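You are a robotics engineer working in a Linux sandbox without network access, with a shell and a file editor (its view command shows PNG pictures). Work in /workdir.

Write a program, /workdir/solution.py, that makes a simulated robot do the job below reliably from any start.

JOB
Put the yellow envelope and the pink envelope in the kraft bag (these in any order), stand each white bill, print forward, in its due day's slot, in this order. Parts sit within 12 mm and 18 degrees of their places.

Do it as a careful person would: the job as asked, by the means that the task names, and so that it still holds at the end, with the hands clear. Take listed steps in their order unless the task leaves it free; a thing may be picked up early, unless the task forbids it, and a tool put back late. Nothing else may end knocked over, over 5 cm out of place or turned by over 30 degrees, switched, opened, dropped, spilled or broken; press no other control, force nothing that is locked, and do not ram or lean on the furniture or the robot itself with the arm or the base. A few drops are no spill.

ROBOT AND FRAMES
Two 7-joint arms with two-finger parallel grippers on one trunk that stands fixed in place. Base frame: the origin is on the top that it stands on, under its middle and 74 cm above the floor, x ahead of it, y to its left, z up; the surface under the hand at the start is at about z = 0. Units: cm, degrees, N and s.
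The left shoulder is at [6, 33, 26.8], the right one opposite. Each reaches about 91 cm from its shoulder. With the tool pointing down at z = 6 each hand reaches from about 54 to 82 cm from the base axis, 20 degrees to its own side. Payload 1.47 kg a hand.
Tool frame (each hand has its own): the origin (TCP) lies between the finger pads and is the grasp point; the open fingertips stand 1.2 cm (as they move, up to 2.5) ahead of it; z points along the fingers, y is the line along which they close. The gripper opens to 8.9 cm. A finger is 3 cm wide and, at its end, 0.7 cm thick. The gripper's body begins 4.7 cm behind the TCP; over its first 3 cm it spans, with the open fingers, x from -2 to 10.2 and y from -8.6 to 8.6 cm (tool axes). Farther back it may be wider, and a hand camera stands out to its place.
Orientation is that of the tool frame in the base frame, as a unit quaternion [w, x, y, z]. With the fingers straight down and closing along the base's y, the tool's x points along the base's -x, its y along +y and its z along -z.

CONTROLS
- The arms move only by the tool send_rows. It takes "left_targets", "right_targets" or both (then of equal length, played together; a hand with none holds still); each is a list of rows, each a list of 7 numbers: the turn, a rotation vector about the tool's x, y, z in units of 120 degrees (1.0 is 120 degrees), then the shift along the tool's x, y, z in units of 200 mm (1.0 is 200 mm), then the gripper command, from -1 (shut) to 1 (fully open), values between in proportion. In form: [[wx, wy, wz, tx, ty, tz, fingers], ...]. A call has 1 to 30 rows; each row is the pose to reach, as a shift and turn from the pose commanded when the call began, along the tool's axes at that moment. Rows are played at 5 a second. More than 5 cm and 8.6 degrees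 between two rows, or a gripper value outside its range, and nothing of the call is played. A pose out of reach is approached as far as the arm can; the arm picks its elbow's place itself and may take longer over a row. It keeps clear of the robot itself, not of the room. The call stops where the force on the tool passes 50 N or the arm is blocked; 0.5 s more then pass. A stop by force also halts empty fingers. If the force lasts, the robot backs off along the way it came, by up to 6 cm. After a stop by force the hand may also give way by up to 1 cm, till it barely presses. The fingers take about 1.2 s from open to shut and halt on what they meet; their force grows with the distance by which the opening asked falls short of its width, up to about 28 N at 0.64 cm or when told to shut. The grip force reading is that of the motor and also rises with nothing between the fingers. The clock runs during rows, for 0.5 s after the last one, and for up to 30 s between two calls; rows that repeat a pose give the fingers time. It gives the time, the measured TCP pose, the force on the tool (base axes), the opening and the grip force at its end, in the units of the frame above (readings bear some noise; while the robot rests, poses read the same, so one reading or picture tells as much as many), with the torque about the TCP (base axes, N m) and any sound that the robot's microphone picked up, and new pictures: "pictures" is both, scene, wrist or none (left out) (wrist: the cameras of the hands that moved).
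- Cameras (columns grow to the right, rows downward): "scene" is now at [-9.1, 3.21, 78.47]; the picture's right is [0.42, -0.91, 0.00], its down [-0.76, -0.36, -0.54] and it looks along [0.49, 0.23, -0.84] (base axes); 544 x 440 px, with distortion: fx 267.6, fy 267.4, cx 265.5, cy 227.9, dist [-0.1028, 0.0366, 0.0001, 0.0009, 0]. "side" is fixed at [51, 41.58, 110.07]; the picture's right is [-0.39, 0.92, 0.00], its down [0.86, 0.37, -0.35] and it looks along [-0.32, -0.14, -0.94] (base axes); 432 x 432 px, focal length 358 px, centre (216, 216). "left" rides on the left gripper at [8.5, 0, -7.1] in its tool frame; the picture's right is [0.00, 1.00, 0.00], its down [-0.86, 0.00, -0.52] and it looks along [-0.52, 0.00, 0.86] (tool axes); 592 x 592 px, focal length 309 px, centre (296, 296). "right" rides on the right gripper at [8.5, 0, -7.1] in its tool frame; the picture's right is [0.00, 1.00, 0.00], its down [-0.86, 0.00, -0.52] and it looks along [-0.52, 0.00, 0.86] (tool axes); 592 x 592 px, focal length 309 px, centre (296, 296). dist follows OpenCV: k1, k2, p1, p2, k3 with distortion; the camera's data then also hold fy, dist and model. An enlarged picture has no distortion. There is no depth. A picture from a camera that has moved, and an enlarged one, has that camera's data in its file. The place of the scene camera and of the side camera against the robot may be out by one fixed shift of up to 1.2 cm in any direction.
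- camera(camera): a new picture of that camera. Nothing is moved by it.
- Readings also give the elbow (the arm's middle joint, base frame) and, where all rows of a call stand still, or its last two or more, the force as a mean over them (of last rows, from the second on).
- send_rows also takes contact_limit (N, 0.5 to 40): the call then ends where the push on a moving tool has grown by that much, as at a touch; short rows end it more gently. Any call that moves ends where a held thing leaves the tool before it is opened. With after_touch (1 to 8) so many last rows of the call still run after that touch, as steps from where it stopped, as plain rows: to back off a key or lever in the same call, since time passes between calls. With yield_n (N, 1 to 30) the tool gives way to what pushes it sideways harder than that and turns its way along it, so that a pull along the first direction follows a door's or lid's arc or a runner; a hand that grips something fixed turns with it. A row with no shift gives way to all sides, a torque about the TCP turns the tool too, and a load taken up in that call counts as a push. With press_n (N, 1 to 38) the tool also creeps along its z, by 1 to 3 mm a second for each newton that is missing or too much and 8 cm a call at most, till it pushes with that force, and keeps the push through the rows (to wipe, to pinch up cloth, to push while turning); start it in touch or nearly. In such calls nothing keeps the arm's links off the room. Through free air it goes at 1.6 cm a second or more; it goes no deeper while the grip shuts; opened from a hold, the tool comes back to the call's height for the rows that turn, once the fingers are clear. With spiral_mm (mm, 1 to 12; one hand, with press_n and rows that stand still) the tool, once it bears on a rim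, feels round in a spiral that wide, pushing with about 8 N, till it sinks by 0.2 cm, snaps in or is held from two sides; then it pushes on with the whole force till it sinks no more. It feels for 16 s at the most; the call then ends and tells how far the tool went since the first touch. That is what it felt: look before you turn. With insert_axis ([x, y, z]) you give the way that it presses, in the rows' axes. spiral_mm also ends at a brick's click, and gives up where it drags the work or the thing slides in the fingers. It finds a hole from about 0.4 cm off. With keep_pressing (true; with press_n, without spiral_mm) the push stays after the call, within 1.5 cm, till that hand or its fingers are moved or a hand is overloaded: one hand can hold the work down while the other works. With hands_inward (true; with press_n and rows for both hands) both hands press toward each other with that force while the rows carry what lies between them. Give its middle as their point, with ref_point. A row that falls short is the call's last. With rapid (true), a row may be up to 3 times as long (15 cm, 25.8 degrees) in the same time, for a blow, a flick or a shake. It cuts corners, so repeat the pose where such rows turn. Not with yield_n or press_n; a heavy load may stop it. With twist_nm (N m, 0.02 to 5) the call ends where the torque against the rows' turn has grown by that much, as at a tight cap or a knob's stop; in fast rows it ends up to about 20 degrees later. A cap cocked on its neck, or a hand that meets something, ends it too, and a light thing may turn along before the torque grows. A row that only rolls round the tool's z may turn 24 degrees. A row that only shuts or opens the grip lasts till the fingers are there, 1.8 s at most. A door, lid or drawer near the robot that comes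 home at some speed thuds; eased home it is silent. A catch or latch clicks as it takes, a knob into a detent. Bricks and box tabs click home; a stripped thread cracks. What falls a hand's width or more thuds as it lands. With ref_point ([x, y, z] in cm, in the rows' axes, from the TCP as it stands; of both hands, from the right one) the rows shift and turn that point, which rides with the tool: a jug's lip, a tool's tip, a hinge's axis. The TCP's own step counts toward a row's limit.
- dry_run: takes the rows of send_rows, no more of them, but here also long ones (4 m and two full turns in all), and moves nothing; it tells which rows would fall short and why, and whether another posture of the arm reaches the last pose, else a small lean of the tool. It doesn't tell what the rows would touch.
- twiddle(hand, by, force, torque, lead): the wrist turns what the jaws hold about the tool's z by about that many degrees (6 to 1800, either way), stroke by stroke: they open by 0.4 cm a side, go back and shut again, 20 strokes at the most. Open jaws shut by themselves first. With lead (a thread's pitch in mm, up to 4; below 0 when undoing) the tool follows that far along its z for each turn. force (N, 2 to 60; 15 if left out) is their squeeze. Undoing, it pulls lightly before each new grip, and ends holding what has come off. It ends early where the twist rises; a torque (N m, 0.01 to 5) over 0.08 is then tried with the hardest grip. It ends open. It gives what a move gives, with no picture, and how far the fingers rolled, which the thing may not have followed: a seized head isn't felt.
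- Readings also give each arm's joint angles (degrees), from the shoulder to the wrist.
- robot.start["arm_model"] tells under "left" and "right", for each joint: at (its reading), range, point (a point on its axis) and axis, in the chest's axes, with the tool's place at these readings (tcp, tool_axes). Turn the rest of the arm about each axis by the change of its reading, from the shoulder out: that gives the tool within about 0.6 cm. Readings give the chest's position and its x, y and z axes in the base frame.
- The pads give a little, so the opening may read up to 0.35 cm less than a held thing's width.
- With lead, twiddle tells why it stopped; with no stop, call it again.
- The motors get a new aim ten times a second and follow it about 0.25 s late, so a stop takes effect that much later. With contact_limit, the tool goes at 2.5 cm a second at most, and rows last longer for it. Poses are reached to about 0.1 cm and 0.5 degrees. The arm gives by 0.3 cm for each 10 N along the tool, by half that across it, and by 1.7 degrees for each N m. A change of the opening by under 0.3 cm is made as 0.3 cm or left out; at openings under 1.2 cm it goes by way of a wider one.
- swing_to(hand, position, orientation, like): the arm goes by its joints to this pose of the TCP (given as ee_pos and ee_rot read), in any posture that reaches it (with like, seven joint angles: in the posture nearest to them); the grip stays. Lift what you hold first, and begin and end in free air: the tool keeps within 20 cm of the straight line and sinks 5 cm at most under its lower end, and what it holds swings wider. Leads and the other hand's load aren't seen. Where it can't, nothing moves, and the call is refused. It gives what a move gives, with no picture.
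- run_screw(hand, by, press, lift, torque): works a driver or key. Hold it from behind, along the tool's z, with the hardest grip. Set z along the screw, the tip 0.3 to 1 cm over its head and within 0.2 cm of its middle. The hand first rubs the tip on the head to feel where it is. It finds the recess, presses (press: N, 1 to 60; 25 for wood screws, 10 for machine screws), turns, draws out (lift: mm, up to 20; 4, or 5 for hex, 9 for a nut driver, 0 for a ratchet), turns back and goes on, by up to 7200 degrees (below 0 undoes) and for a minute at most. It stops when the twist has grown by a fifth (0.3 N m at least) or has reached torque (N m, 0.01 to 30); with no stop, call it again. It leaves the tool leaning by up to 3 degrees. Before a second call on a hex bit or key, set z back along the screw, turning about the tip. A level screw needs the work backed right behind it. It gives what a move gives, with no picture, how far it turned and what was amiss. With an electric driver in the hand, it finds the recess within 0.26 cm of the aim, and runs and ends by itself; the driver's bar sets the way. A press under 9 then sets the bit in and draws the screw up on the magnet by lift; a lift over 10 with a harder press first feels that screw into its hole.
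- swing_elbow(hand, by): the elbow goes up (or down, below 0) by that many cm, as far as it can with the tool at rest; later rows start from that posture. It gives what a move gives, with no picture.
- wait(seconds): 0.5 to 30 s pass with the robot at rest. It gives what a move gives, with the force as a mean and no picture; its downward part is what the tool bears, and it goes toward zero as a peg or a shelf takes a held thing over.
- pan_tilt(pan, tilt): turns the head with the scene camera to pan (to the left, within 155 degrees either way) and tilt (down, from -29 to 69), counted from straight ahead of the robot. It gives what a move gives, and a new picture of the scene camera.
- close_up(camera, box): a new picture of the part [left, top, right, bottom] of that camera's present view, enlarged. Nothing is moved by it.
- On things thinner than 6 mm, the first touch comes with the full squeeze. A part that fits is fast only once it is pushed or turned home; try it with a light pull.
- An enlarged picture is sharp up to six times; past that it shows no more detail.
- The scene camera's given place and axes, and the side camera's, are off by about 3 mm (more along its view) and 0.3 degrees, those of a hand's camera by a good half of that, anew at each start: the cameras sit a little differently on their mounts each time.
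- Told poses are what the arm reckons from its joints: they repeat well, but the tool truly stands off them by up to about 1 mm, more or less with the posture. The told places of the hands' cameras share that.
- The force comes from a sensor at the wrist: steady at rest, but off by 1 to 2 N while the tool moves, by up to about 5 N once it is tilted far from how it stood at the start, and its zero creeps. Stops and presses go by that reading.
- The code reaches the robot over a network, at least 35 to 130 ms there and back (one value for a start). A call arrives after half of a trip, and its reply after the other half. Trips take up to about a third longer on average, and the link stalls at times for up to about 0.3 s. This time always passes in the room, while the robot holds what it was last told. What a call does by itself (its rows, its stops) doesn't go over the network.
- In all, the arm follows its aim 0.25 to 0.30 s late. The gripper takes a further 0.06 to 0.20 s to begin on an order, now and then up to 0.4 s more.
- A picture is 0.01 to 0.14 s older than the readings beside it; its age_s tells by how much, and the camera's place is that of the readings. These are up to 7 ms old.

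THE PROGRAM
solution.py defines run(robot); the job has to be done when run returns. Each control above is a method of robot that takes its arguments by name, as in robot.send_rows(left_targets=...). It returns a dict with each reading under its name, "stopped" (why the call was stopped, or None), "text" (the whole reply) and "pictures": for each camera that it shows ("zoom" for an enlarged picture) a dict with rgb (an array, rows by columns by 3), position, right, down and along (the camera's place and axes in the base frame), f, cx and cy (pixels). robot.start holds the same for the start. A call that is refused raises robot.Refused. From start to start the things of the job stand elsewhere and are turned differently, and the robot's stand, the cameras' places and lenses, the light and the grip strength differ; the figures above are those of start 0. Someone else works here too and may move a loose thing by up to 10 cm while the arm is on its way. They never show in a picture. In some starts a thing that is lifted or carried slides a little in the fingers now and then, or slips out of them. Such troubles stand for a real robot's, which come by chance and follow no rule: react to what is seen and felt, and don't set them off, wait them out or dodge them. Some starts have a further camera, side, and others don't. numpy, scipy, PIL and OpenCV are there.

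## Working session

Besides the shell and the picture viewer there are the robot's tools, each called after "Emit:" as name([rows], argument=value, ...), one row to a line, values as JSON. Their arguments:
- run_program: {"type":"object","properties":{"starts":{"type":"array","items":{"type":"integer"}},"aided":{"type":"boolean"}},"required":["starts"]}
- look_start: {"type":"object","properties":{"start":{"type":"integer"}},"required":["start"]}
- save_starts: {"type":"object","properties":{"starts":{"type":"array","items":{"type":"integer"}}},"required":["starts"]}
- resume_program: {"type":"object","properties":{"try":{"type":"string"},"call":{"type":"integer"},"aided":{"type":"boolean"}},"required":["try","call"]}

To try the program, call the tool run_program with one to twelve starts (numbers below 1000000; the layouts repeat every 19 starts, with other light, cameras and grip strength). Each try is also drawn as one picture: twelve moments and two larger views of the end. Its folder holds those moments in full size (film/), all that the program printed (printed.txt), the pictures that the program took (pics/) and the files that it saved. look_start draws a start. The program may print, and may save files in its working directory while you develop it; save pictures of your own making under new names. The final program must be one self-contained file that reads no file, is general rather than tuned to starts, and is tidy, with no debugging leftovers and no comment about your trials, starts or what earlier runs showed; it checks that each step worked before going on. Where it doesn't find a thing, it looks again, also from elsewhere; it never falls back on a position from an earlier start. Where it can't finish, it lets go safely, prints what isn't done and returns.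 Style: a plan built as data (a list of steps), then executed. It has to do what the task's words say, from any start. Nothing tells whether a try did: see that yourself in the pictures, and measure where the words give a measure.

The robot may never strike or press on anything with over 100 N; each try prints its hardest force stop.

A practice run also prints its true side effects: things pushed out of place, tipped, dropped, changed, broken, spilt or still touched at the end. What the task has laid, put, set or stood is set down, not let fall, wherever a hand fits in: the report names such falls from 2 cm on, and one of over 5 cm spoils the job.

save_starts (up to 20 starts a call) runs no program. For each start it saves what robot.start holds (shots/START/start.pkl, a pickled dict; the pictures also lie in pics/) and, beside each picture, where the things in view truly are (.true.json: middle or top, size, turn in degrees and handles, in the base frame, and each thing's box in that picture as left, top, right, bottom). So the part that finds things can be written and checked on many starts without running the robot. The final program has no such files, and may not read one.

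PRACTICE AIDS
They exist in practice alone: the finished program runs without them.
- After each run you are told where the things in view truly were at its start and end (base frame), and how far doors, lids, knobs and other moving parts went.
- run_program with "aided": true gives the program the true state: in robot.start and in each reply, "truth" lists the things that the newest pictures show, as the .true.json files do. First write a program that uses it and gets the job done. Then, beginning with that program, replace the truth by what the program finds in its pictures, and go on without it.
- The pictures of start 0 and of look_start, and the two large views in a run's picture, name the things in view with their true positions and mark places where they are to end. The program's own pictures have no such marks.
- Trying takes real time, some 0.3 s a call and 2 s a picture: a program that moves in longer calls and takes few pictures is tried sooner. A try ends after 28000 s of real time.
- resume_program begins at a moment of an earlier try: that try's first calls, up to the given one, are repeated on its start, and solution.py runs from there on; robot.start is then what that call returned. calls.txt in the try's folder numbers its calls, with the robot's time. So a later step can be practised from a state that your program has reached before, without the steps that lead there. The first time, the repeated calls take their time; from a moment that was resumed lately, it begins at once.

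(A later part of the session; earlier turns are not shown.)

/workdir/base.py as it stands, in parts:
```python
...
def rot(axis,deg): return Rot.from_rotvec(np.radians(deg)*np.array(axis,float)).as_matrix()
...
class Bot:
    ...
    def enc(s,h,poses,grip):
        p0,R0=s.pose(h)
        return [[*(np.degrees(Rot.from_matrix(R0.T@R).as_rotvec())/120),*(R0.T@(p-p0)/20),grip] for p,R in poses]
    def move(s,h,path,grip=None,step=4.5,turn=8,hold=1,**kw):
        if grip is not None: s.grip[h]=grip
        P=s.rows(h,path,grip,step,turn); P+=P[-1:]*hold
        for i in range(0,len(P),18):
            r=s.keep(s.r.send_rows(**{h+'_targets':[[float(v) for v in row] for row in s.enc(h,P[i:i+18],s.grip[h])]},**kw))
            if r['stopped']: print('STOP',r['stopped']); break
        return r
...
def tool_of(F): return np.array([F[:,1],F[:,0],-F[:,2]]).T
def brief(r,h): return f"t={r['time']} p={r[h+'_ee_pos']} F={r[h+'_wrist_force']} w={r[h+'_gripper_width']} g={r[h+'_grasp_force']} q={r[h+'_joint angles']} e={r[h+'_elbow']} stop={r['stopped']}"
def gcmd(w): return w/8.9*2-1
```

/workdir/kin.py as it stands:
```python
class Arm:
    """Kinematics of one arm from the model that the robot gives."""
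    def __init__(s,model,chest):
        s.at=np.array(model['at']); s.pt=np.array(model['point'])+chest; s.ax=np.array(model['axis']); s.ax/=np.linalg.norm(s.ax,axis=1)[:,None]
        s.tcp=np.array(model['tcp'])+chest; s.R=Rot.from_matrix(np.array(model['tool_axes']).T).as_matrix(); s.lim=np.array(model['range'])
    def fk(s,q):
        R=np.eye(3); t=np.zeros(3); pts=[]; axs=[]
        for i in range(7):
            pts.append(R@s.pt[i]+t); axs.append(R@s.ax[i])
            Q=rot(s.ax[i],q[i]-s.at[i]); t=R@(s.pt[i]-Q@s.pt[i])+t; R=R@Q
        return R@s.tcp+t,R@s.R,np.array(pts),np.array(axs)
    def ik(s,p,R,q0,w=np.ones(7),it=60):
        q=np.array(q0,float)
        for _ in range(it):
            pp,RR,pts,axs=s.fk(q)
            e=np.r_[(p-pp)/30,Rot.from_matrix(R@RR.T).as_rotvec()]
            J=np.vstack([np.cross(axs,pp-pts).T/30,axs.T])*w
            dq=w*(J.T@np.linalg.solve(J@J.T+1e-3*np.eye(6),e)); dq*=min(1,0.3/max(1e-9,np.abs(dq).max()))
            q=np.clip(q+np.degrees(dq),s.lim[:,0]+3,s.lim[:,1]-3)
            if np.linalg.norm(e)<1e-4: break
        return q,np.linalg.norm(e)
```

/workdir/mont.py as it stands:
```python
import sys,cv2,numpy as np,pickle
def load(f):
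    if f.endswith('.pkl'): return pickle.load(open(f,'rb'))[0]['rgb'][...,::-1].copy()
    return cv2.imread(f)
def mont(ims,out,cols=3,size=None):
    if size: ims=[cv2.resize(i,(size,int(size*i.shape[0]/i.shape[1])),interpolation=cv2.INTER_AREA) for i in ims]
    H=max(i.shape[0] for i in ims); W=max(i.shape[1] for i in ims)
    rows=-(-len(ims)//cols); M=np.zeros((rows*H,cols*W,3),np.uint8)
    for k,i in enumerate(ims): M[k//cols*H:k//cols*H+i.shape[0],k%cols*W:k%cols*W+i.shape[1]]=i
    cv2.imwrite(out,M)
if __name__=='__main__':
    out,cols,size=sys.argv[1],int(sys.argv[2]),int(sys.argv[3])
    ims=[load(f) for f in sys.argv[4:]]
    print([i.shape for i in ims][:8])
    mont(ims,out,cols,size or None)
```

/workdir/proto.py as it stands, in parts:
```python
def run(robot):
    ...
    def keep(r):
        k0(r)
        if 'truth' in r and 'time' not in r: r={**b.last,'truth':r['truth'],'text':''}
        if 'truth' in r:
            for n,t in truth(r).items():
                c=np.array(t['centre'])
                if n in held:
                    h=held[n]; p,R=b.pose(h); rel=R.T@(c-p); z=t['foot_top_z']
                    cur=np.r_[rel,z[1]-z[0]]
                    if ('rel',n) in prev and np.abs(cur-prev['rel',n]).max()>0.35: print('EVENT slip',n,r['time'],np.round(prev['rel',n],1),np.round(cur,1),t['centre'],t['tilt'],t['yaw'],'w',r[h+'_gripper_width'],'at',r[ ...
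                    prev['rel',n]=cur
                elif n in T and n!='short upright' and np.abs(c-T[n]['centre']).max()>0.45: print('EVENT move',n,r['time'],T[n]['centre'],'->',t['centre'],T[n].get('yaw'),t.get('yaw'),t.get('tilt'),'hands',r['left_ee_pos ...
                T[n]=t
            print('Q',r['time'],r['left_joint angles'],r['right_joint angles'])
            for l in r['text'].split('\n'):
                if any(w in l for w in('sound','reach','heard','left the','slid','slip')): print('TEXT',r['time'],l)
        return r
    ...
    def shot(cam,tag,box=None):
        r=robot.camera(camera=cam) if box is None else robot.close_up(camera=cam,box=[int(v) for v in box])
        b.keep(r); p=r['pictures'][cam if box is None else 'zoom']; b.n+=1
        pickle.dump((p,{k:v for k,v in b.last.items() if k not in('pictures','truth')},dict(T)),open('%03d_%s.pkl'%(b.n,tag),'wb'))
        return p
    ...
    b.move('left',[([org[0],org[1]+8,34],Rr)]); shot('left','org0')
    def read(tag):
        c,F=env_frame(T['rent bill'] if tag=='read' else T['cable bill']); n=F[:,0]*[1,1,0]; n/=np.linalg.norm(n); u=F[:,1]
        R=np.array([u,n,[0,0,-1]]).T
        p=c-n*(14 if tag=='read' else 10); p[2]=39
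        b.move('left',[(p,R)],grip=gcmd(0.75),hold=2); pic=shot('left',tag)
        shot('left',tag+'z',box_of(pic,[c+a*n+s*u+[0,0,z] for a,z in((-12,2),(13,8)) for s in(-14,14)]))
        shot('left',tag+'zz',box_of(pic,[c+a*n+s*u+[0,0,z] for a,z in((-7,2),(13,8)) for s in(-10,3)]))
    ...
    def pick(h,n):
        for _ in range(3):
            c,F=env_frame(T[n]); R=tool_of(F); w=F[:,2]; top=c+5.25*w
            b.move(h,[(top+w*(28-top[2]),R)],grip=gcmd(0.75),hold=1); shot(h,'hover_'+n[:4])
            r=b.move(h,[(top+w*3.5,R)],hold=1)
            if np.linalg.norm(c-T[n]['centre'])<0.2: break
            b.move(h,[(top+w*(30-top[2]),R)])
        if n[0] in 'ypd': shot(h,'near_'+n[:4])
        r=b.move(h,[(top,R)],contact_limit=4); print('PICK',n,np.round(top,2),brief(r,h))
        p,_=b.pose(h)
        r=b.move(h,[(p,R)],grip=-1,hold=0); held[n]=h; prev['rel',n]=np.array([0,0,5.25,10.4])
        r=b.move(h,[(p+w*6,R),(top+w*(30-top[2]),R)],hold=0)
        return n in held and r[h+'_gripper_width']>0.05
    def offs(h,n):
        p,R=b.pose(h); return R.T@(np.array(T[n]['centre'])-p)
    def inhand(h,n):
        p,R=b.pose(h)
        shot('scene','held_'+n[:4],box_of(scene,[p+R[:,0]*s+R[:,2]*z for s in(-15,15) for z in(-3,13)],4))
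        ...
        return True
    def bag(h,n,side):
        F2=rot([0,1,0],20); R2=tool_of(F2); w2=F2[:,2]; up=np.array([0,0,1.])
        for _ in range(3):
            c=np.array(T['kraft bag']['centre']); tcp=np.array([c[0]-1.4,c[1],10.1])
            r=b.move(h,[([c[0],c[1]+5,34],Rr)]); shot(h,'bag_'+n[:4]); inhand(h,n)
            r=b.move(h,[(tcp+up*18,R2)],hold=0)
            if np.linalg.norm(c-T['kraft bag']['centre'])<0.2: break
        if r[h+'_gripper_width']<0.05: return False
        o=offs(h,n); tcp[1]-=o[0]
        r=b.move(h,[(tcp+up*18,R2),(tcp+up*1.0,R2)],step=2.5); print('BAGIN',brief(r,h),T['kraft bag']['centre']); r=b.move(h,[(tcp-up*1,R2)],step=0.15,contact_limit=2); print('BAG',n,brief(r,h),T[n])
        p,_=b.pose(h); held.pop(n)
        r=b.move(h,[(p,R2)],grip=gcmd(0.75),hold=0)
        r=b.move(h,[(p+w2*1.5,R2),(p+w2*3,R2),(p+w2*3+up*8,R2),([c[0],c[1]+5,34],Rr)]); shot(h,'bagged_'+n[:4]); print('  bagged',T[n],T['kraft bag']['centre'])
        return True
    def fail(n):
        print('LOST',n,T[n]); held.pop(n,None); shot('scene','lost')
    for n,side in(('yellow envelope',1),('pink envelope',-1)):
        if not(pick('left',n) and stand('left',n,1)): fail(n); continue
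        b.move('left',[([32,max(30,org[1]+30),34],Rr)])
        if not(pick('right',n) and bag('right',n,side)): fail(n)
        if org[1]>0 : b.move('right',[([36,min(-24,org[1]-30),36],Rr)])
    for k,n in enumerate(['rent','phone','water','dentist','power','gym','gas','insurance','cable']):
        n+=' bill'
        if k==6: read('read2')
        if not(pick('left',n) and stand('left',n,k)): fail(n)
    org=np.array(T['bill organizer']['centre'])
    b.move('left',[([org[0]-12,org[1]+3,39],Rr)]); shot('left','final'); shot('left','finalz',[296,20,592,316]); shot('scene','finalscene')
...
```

Emit:
resume_program(try="runs/008_start0", call=36, aided=true)

```text
start 0: the program ran to its end; ended at 63 s after 15 calls; force stops 0; side effects: none; picture: runs/011_start0/film.png
truly, at the start (base frame, cm): yellow envelope middle [10.2, 57.8, 6.4], turned -115.0 degrees; kraft bag middle [37.8, -12.5, 6.4]; pink envelope middle [12.1, 56.6, 6.8], turned -115.0 degrees; rent bill middle [20.4, 53.5, 8.4], turned -115.0 degrees; phone bill middle [26.3, 50.6, 9.6], turned -115.0 degrees; water bill middle [16.1, 54.8, 7.6], turned -115.0 degrees; dentist bill middle [30.3, 48.9, 10.4], turned -115.0 degrees; power bill middle [24.3, 51.5, 9.2], turned -115.0 degrees; gym bill middle [28.1, 49.2, 10.0], turned -115.0 degrees; gas bill middle [14.4, 56.3, 7.2], turned -115.0 degrees; insurance bill middle [22.1, 51.9, 8.8], turned -115.0 degrees; cable bill middle [18.2, 54.0, 8.0], turned -115.0 degrees; bill organizer middle [30.8, 20.0, 5.0], turned -90.0 degrees; letter holder middle [19.6, 53.5, 4.9], turned -115.0 degrees
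truly, at the end (base frame, cm): yellow envelope middle [34.5, -12.7, 0.1], turned -90.0 degrees; kraft bag middle [36.7, -12.6, 6.4]; pink envelope middle [12.1, 56.6, 6.8], turned -115.0 degrees; rent bill middle [20.3, 53.5, 8.4], turned -115.0 degrees; phone bill middle [26.3, 50.6, 9.6], turned -115.0 degrees; water bill middle [16.1, 54.8, 7.6], turned -115.0 degrees; dentist bill middle [30.3, 48.9, 10.4], turned -115.0 degrees; power bill middle [24.3, 51.5, 9.2], turned -115.0 degrees; gym bill middle [28.1, 49.2, 10.0], turned -115.0 degrees; gas bill middle [14.4, 56.3, 7.2], turned -115.0 degrees; insurance bill middle [22.1, 52.0, 8.8], turned -115.0 degrees; cable bill middle [18.2, 54.0, 8.0], turned -115.0 degrees; letter holder middle [19.6, 53.5, 4.9], turned -115.0 degrees; bill organizer middle [30.8, 20.0, 5.0], turned -90.0 degrees; short upright middle [23.9, -35.2, 3.6], turned -90.0 degrees; top panel middle [37.7, -41.5, 6.6], turned -90.0 degrees
a 46.0 [35.11, -12.36, 28.06] 0.16 [-0.2, 0.1, 0.1] [33.1, -12.5, 23.2] 22 [18.2, 28.1] [37.8, -12.5, 6.4] 
b 48.3 [35.2, -12.53, 11.0] 0.16 [-0.4, 0.2, -0.2] [33.3, -12.6, 6.1] 22 [1.2, 11.0] [37.8, -12.5, 6.4] 
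c 49.9 [35.19, -12.52, 10.1] 0.16 [-0.3, 0.4, -0.2] [33.2, -12.6, 5.2] 22 [0.3, 10.1] [37.8, -12.5, 6.4] 
d 51.4 [35.08, -12.49, 10.0] 1.29 [-0.5, 0.1, 0.1] [33.4, -12.6, 4.8] 25 [0.0, 9.7] [37.8, -12.5, 6.4] 
e44 52.6 [36.45, -12.44, 8.36] 2.92 [-0.7, 0.2, 0.1] [34.4, -12.5, 4.1] 41 [0.0, 8.1] [37.7, -12.5, 6.4] 
e54 53.7 [37.07, -12.49, 6.97] 3.63 [0.3, 0.4, -0.4] [34.5, -12.6, 3.2] 54 [0.0, 6.4] [37.3, -12.5, 6.4] 
e62 54.8 [37.38, -12.54, 5.76] 4.05 [-0.6, 0.2, 0.0] [34.2, -12.7, 1.9] 70 [0.0, 3.7] [36.8, -12.6, 6.4] 
e70 55.8 [37.7, -12.51, 4.57] 4.32 [-0.3, 0.3, -0.1] [34.5, -12.6, 0.1] 90 [0.0, 0.2] [36.7, -12.6, 6.4] 
e76 56.9 [37.92, -12.43, 3.75] 4.32 [-0.3, 0.3, 0.5] [34.4, -12.7, 0.1] 90 [0.0, 0.2] [36.7, -12.6, 6.4] 
e80 57.7 [38.08, -12.54, 3.07] 4.32 [-0.7, 0.2, 0.2] [34.4, -12.7, 0.1] 90 [0.0, 0.2] [36.7, -12.6, 6.4] 
f 59.5 [37.76, -12.46, 7.03] 4.32 [-0.6, 0.1, -0.4] [34.4, -12.6, 0.1] 90 [0.0, 0.2] [36.7, -12.6, 6.4] 
g 60.9 [37.85, -12.54, 7.02] 0.69 [-0.4, 0.1, 0.0] [34.5, -12.7, 0.1] 90 [0.0, 0.2] [36.7, -12.6, 6.4] 
g 63.2 [37.59, -7.49, 33.98] 0.69 [-0.1, 0.0, 0.1] [34.5, -12.7, 0.1] 90 [0.0, 0.2] [36.7, -12.6, 6.4]
```

```bash
cd /workdir && ls runs/008_start6/*.pkl | xargs -n1 basename | tr '\n' ' '; d=runs/008_start6; python3 mont.py my/m1.png 3 0 $d/*_org0.pkl $d/*_read.pkl $d/*_readz.pkl $d/*_readzz.pkl $d/*hover_yell.pkl | head -c 300
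```

```text
001_scene0.pkl 002_left0.pkl 003_right0.pkl 004_org0.pkl 005_read.pkl 006_readz.pkl 007_readzz.pkl 008_hover_yell.pkl 009_near_yell.pkl 010_org_yell.pkl 011_held_yell.pkl 012_stood_yell.pkl 013_hover_yell.pkl 014_near_yell.pkl 015_bag_yell.pkl 016_held_yell.pkl 017_bagged_yell.pkl 018_hover_pink.pkl 019_near_pink.pkl 020_org_pink.pkl 021_held_pink.pkl 022_stood_pink.pkl 023_hover_pink.pkl 024_near_pink.pkl 025_bag_pink.pkl 026_held_pink.pkl 027_bagged_pink.pkl 028_hover_rent.pkl 029_org_rent.pkl 030_held_rent.pkl 031_hover_phon.pkl 032_near_phon.pkl 033_org_phon.pkl 034_held_phon.pkl 035_stood_phon.pkl 036_hover_wate.pkl 037_org_wate.pkl 038_held_wate.pkl 039_hover_dent.pkl 040_near_dent.pkl 041_org_dent.pkl 042_held_dent.pkl 043_hover_powe.pkl 044_near_powe.pkl 045_org_powe.pkl 046_held_powe.pkl 047_stood_powe.pkl 048_hover_gym .pkl 049_org_gym .pkl 050_held_gym .pkl 051_read2.pkl 052_read2z.pkl 053_read2zz.pkl 054_hover_gas .pkl 055_org_gas .pkl 056_held_gas .pkl 057_hover_insu.pkl 058_org_insu.pkl 059_held_insu.pkl 060_hover_cabl.pkl 061_org_cabl.pkl 062_held_cabl.pkl 063_stood_cabl.pkl 064_final.pkl 065_finalz.pkl 066_finalscene.pkl [(592, 592, 3), (592, 592, 3), (592, 592, 3), (592, 592, 3), (592, 592, 3), (592, 592, 3)]
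```

View /workdir/my/m1.png

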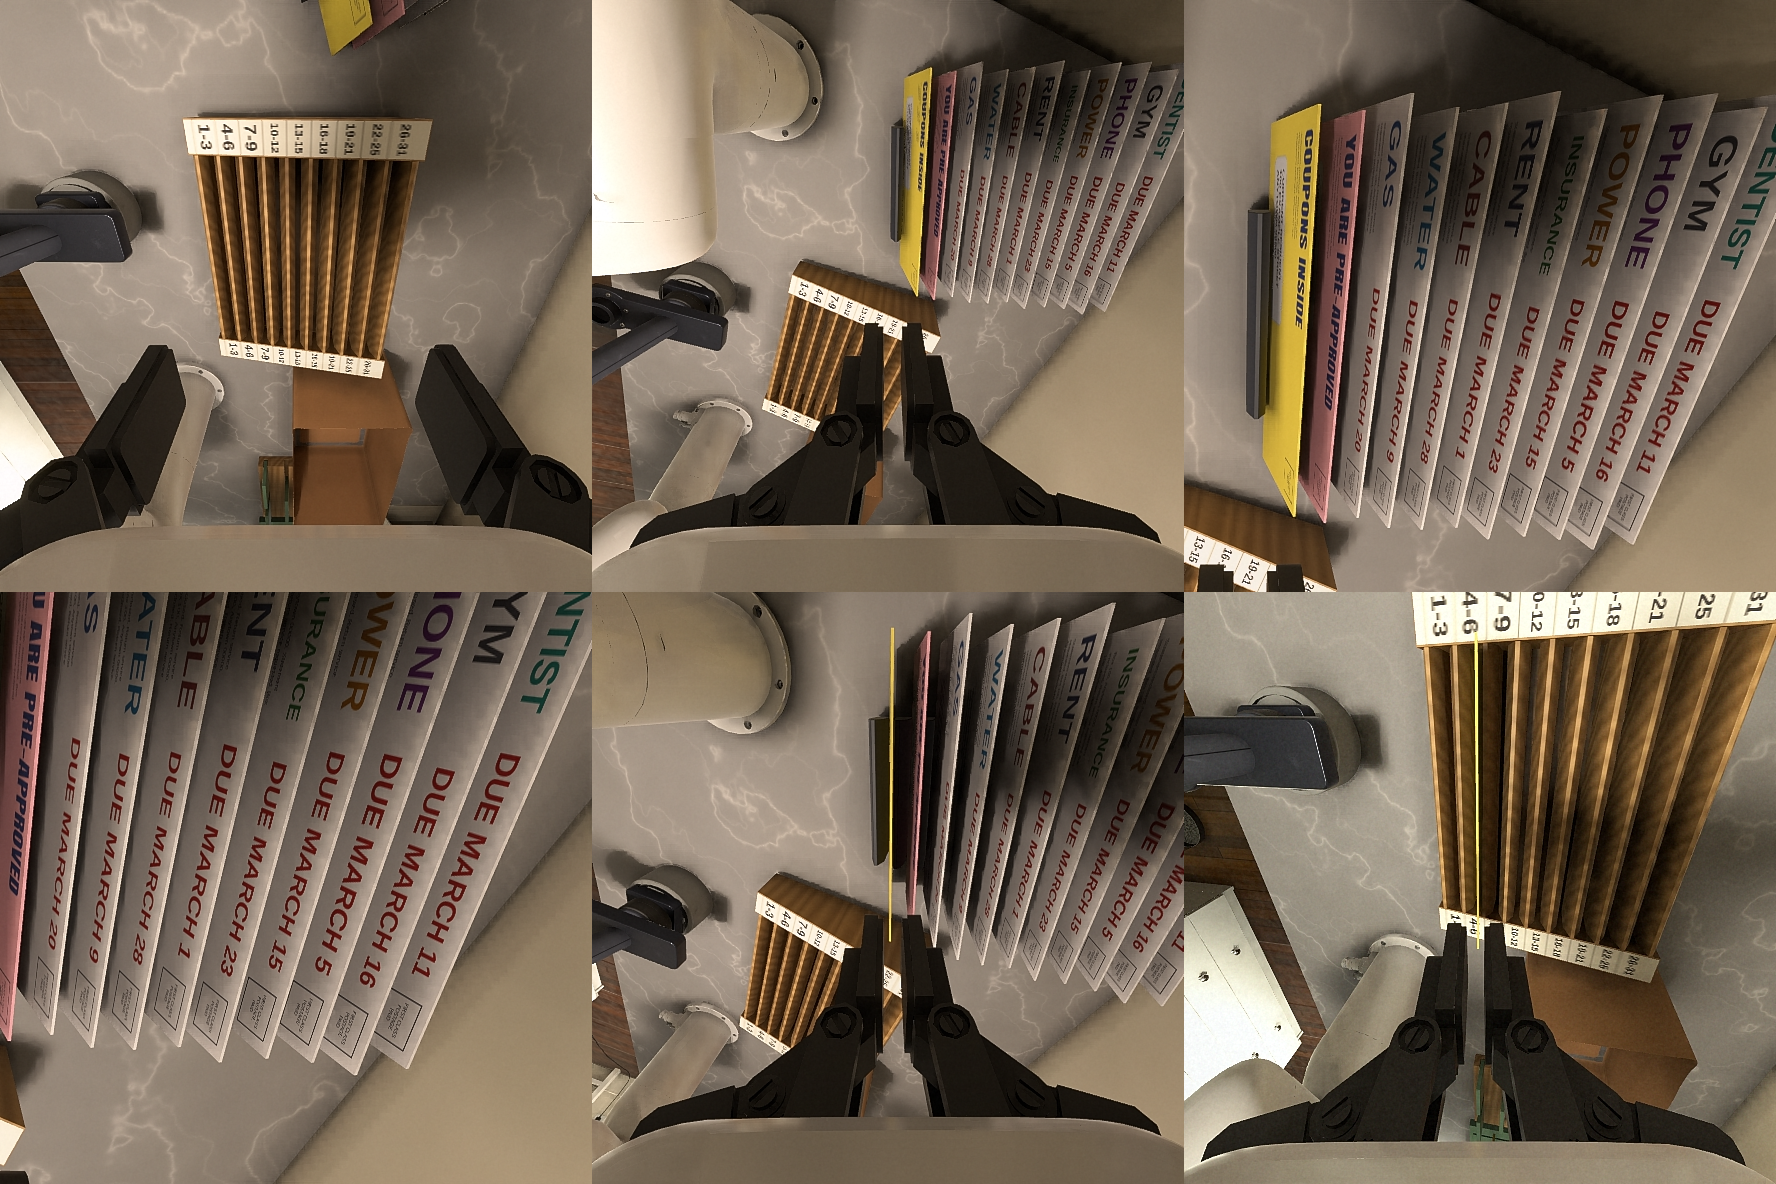

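```bash
cd /workdir && python3 - <<'EOF'
s=open('proto.py').read()
a=s.index("    def bag(h,n,side):"); e=s.index("    def fail(n):")
s=s[:a]+'''    def bag(h,n,side):
        up=np.array([0,0,1.]); out=np.array([1,0,0.]); F2=rot([0,1,0],22); R2=tool_of(F2); w2=F2[:,2]
        for _ in range(3):
            c=np.array(T['kraft bag']['centre'])*[1,1,0]
            r=b.move(h,[([c[0],c[1]+8,40],Rr)]); shot(h,'bag_'+n[:4]); inhand(h,n)
            o=offs(h,n); tcp=c-out*6.4+up*0.4+w2*(5.25+o[2]); tcp[1]-=o[0]
            r=b.move(h,[(tcp+up*18,R2)],hold=0)
            if np.linalg.norm(c[:2]-T['kraft bag']['centre'][:2])<0.2: break
        if r[h+'_gripper_width']<0.05: return False
        r=b.move(h,[(tcp+up*1.0,R2),(tcp,R2)],step=2.5); print('BAGIN',brief(r,h),T['kraft bag']['centre'],T[n])
        held.pop(n)
        A=[26,45,60,72,80]
        def pose(ang):
            top=c-out*np.interp(ang,A,[6.7,7.3,7.8,8.1,8.2])+rot([0,1,0],ang)[:,2]*10.5
            g=np.interp(ang,A,[1.3,3,4,4.5,4.5])
            F=rot([0,1,0],np.interp(ang,A,[22,17,8,3,0])); 
            tip=top-F[:,2]*np.interp(ang,A,[2.2,2.0,1.7,1.2,0.8])-F[:,0]*g/2
            return tip+F[:,2]*(2.5-0.016*g*g),tool_of(F),g
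        P=[(tcp,R2,1.3)]+[pose(a) for a in (29,35,41,47,53,58,63,68,73,78)]
        b.keep(robot.send_rows(right_targets=[[float(v) for v in b.enc(h,[(p,R)],gcmd(g))[0]] for p,R,g in P])); b.grip[h]=gcmd(4.5)
        print('  laid',T[n],T['kraft bag']['centre'])
        b.move(h,[(c+[-0.3,0,7],Rr)],step=2,hold=0)
        r=b.move(h,[(c+[-0.3,0,7],Rr)],grip=gcmd(0.75),hold=0)
        r=b.move(h,[(c+[-0.3,0,22],Rr),([c[0],c[1]+8,40],Rr)]); shot(h,'bagged_'+n[:4]); print('  bagged',T[n],T['kraft bag']['centre'])
        return True
'''+s[e:]
s=s.replace("cur=np.r_[rel,z[1]-z[0]]","cur=np.r_[rel,(z[1]-z[0]-10.5*abs(R[2,2])-0.2*abs(R[2,1]))/2]").replace("np.array([0,0,5.25,10.4])","np.array([0,0,5.25,0])")
s=s.replace("    def read(tag):","    b.move('left',[([org[0]+2,org[1]+34,42],Rr)]); shot('left','hold0')\n    def read(tag):")
s=s.replace("            print('Q',r['time'],r['left_joint angles'],r['right_joint angles'])\n","")
s=s.replace("print('LOST',n,T[n]); held.pop(n,None); shot('scene','lost')","print('LOST',n,T[n]); held.pop(n,None); shot('scene','lost'); shot('left','lostl')")
open('proto.py','w').write(s)
EOF
cat base.py kin.py proto.py > solution.py
python3 - <<'EOF'
import json,glob,numpy as np
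for s in range(19):
    th={}
    for f in glob.glob(f'/workdir/shots/{s}/pics/*.true.json'):
        for t in json.load(open(f))['things']: th[t['name']]=t
    try:
        o=np.array(th['kraft bag']['centre'])+[-7,32.5,0]
        print(s,o[:2].round(1),(np.array(th['rent bill']['centre'])-o)[:2].round(1),th['rent bill']['yaw'])
    except KeyError as e: print(s,e)
EOF
```

```text
0 [30.8 20. ] [-10.4  33.5] -115.0
1 [35.8  5. ] [ 2.1 35.7] -108.0
2 [30.8 10. ] [ 7.7 34. ] -88.0
3 [35.8  5. ] [-4.5 31.8] -92.0
4 [35.8  5. ] [-6.1 31.5] -82.0
5 [25.8  0. ] [ 2.3 33.3] -92.0
6 [25.8 -5. ] [10.6 36.9] -70.0
7 [35.8  5. ] [12. 31.] -86.0
8 [25.8  0. ] [ 2.5 35. ] -82.0
9 [30.8  0. ] [ 0.8 35.4] -83.0
10 [35.8 -5. ] [-3.9 35. ] -104.0
11 [35.8 25. ] [-9.3 33.8] -96.0
12 [35.8 15. ] [-8.6 33.7] -92.0
13 [30.8 -5. ] [12.9 35.5] -98.0
14 [35.8  5. ] [12.  35.8] -83.0
15 [35.8 25. ] [-9.7 34.2] -94.0
16 [35.8 -5. ] [-6.1 30.9] -89.0
17 [30.8 -5. ] [13.4 35.2] -85.0
18 [25.8  0. ] [ 4.4 31.9] -87.0
```

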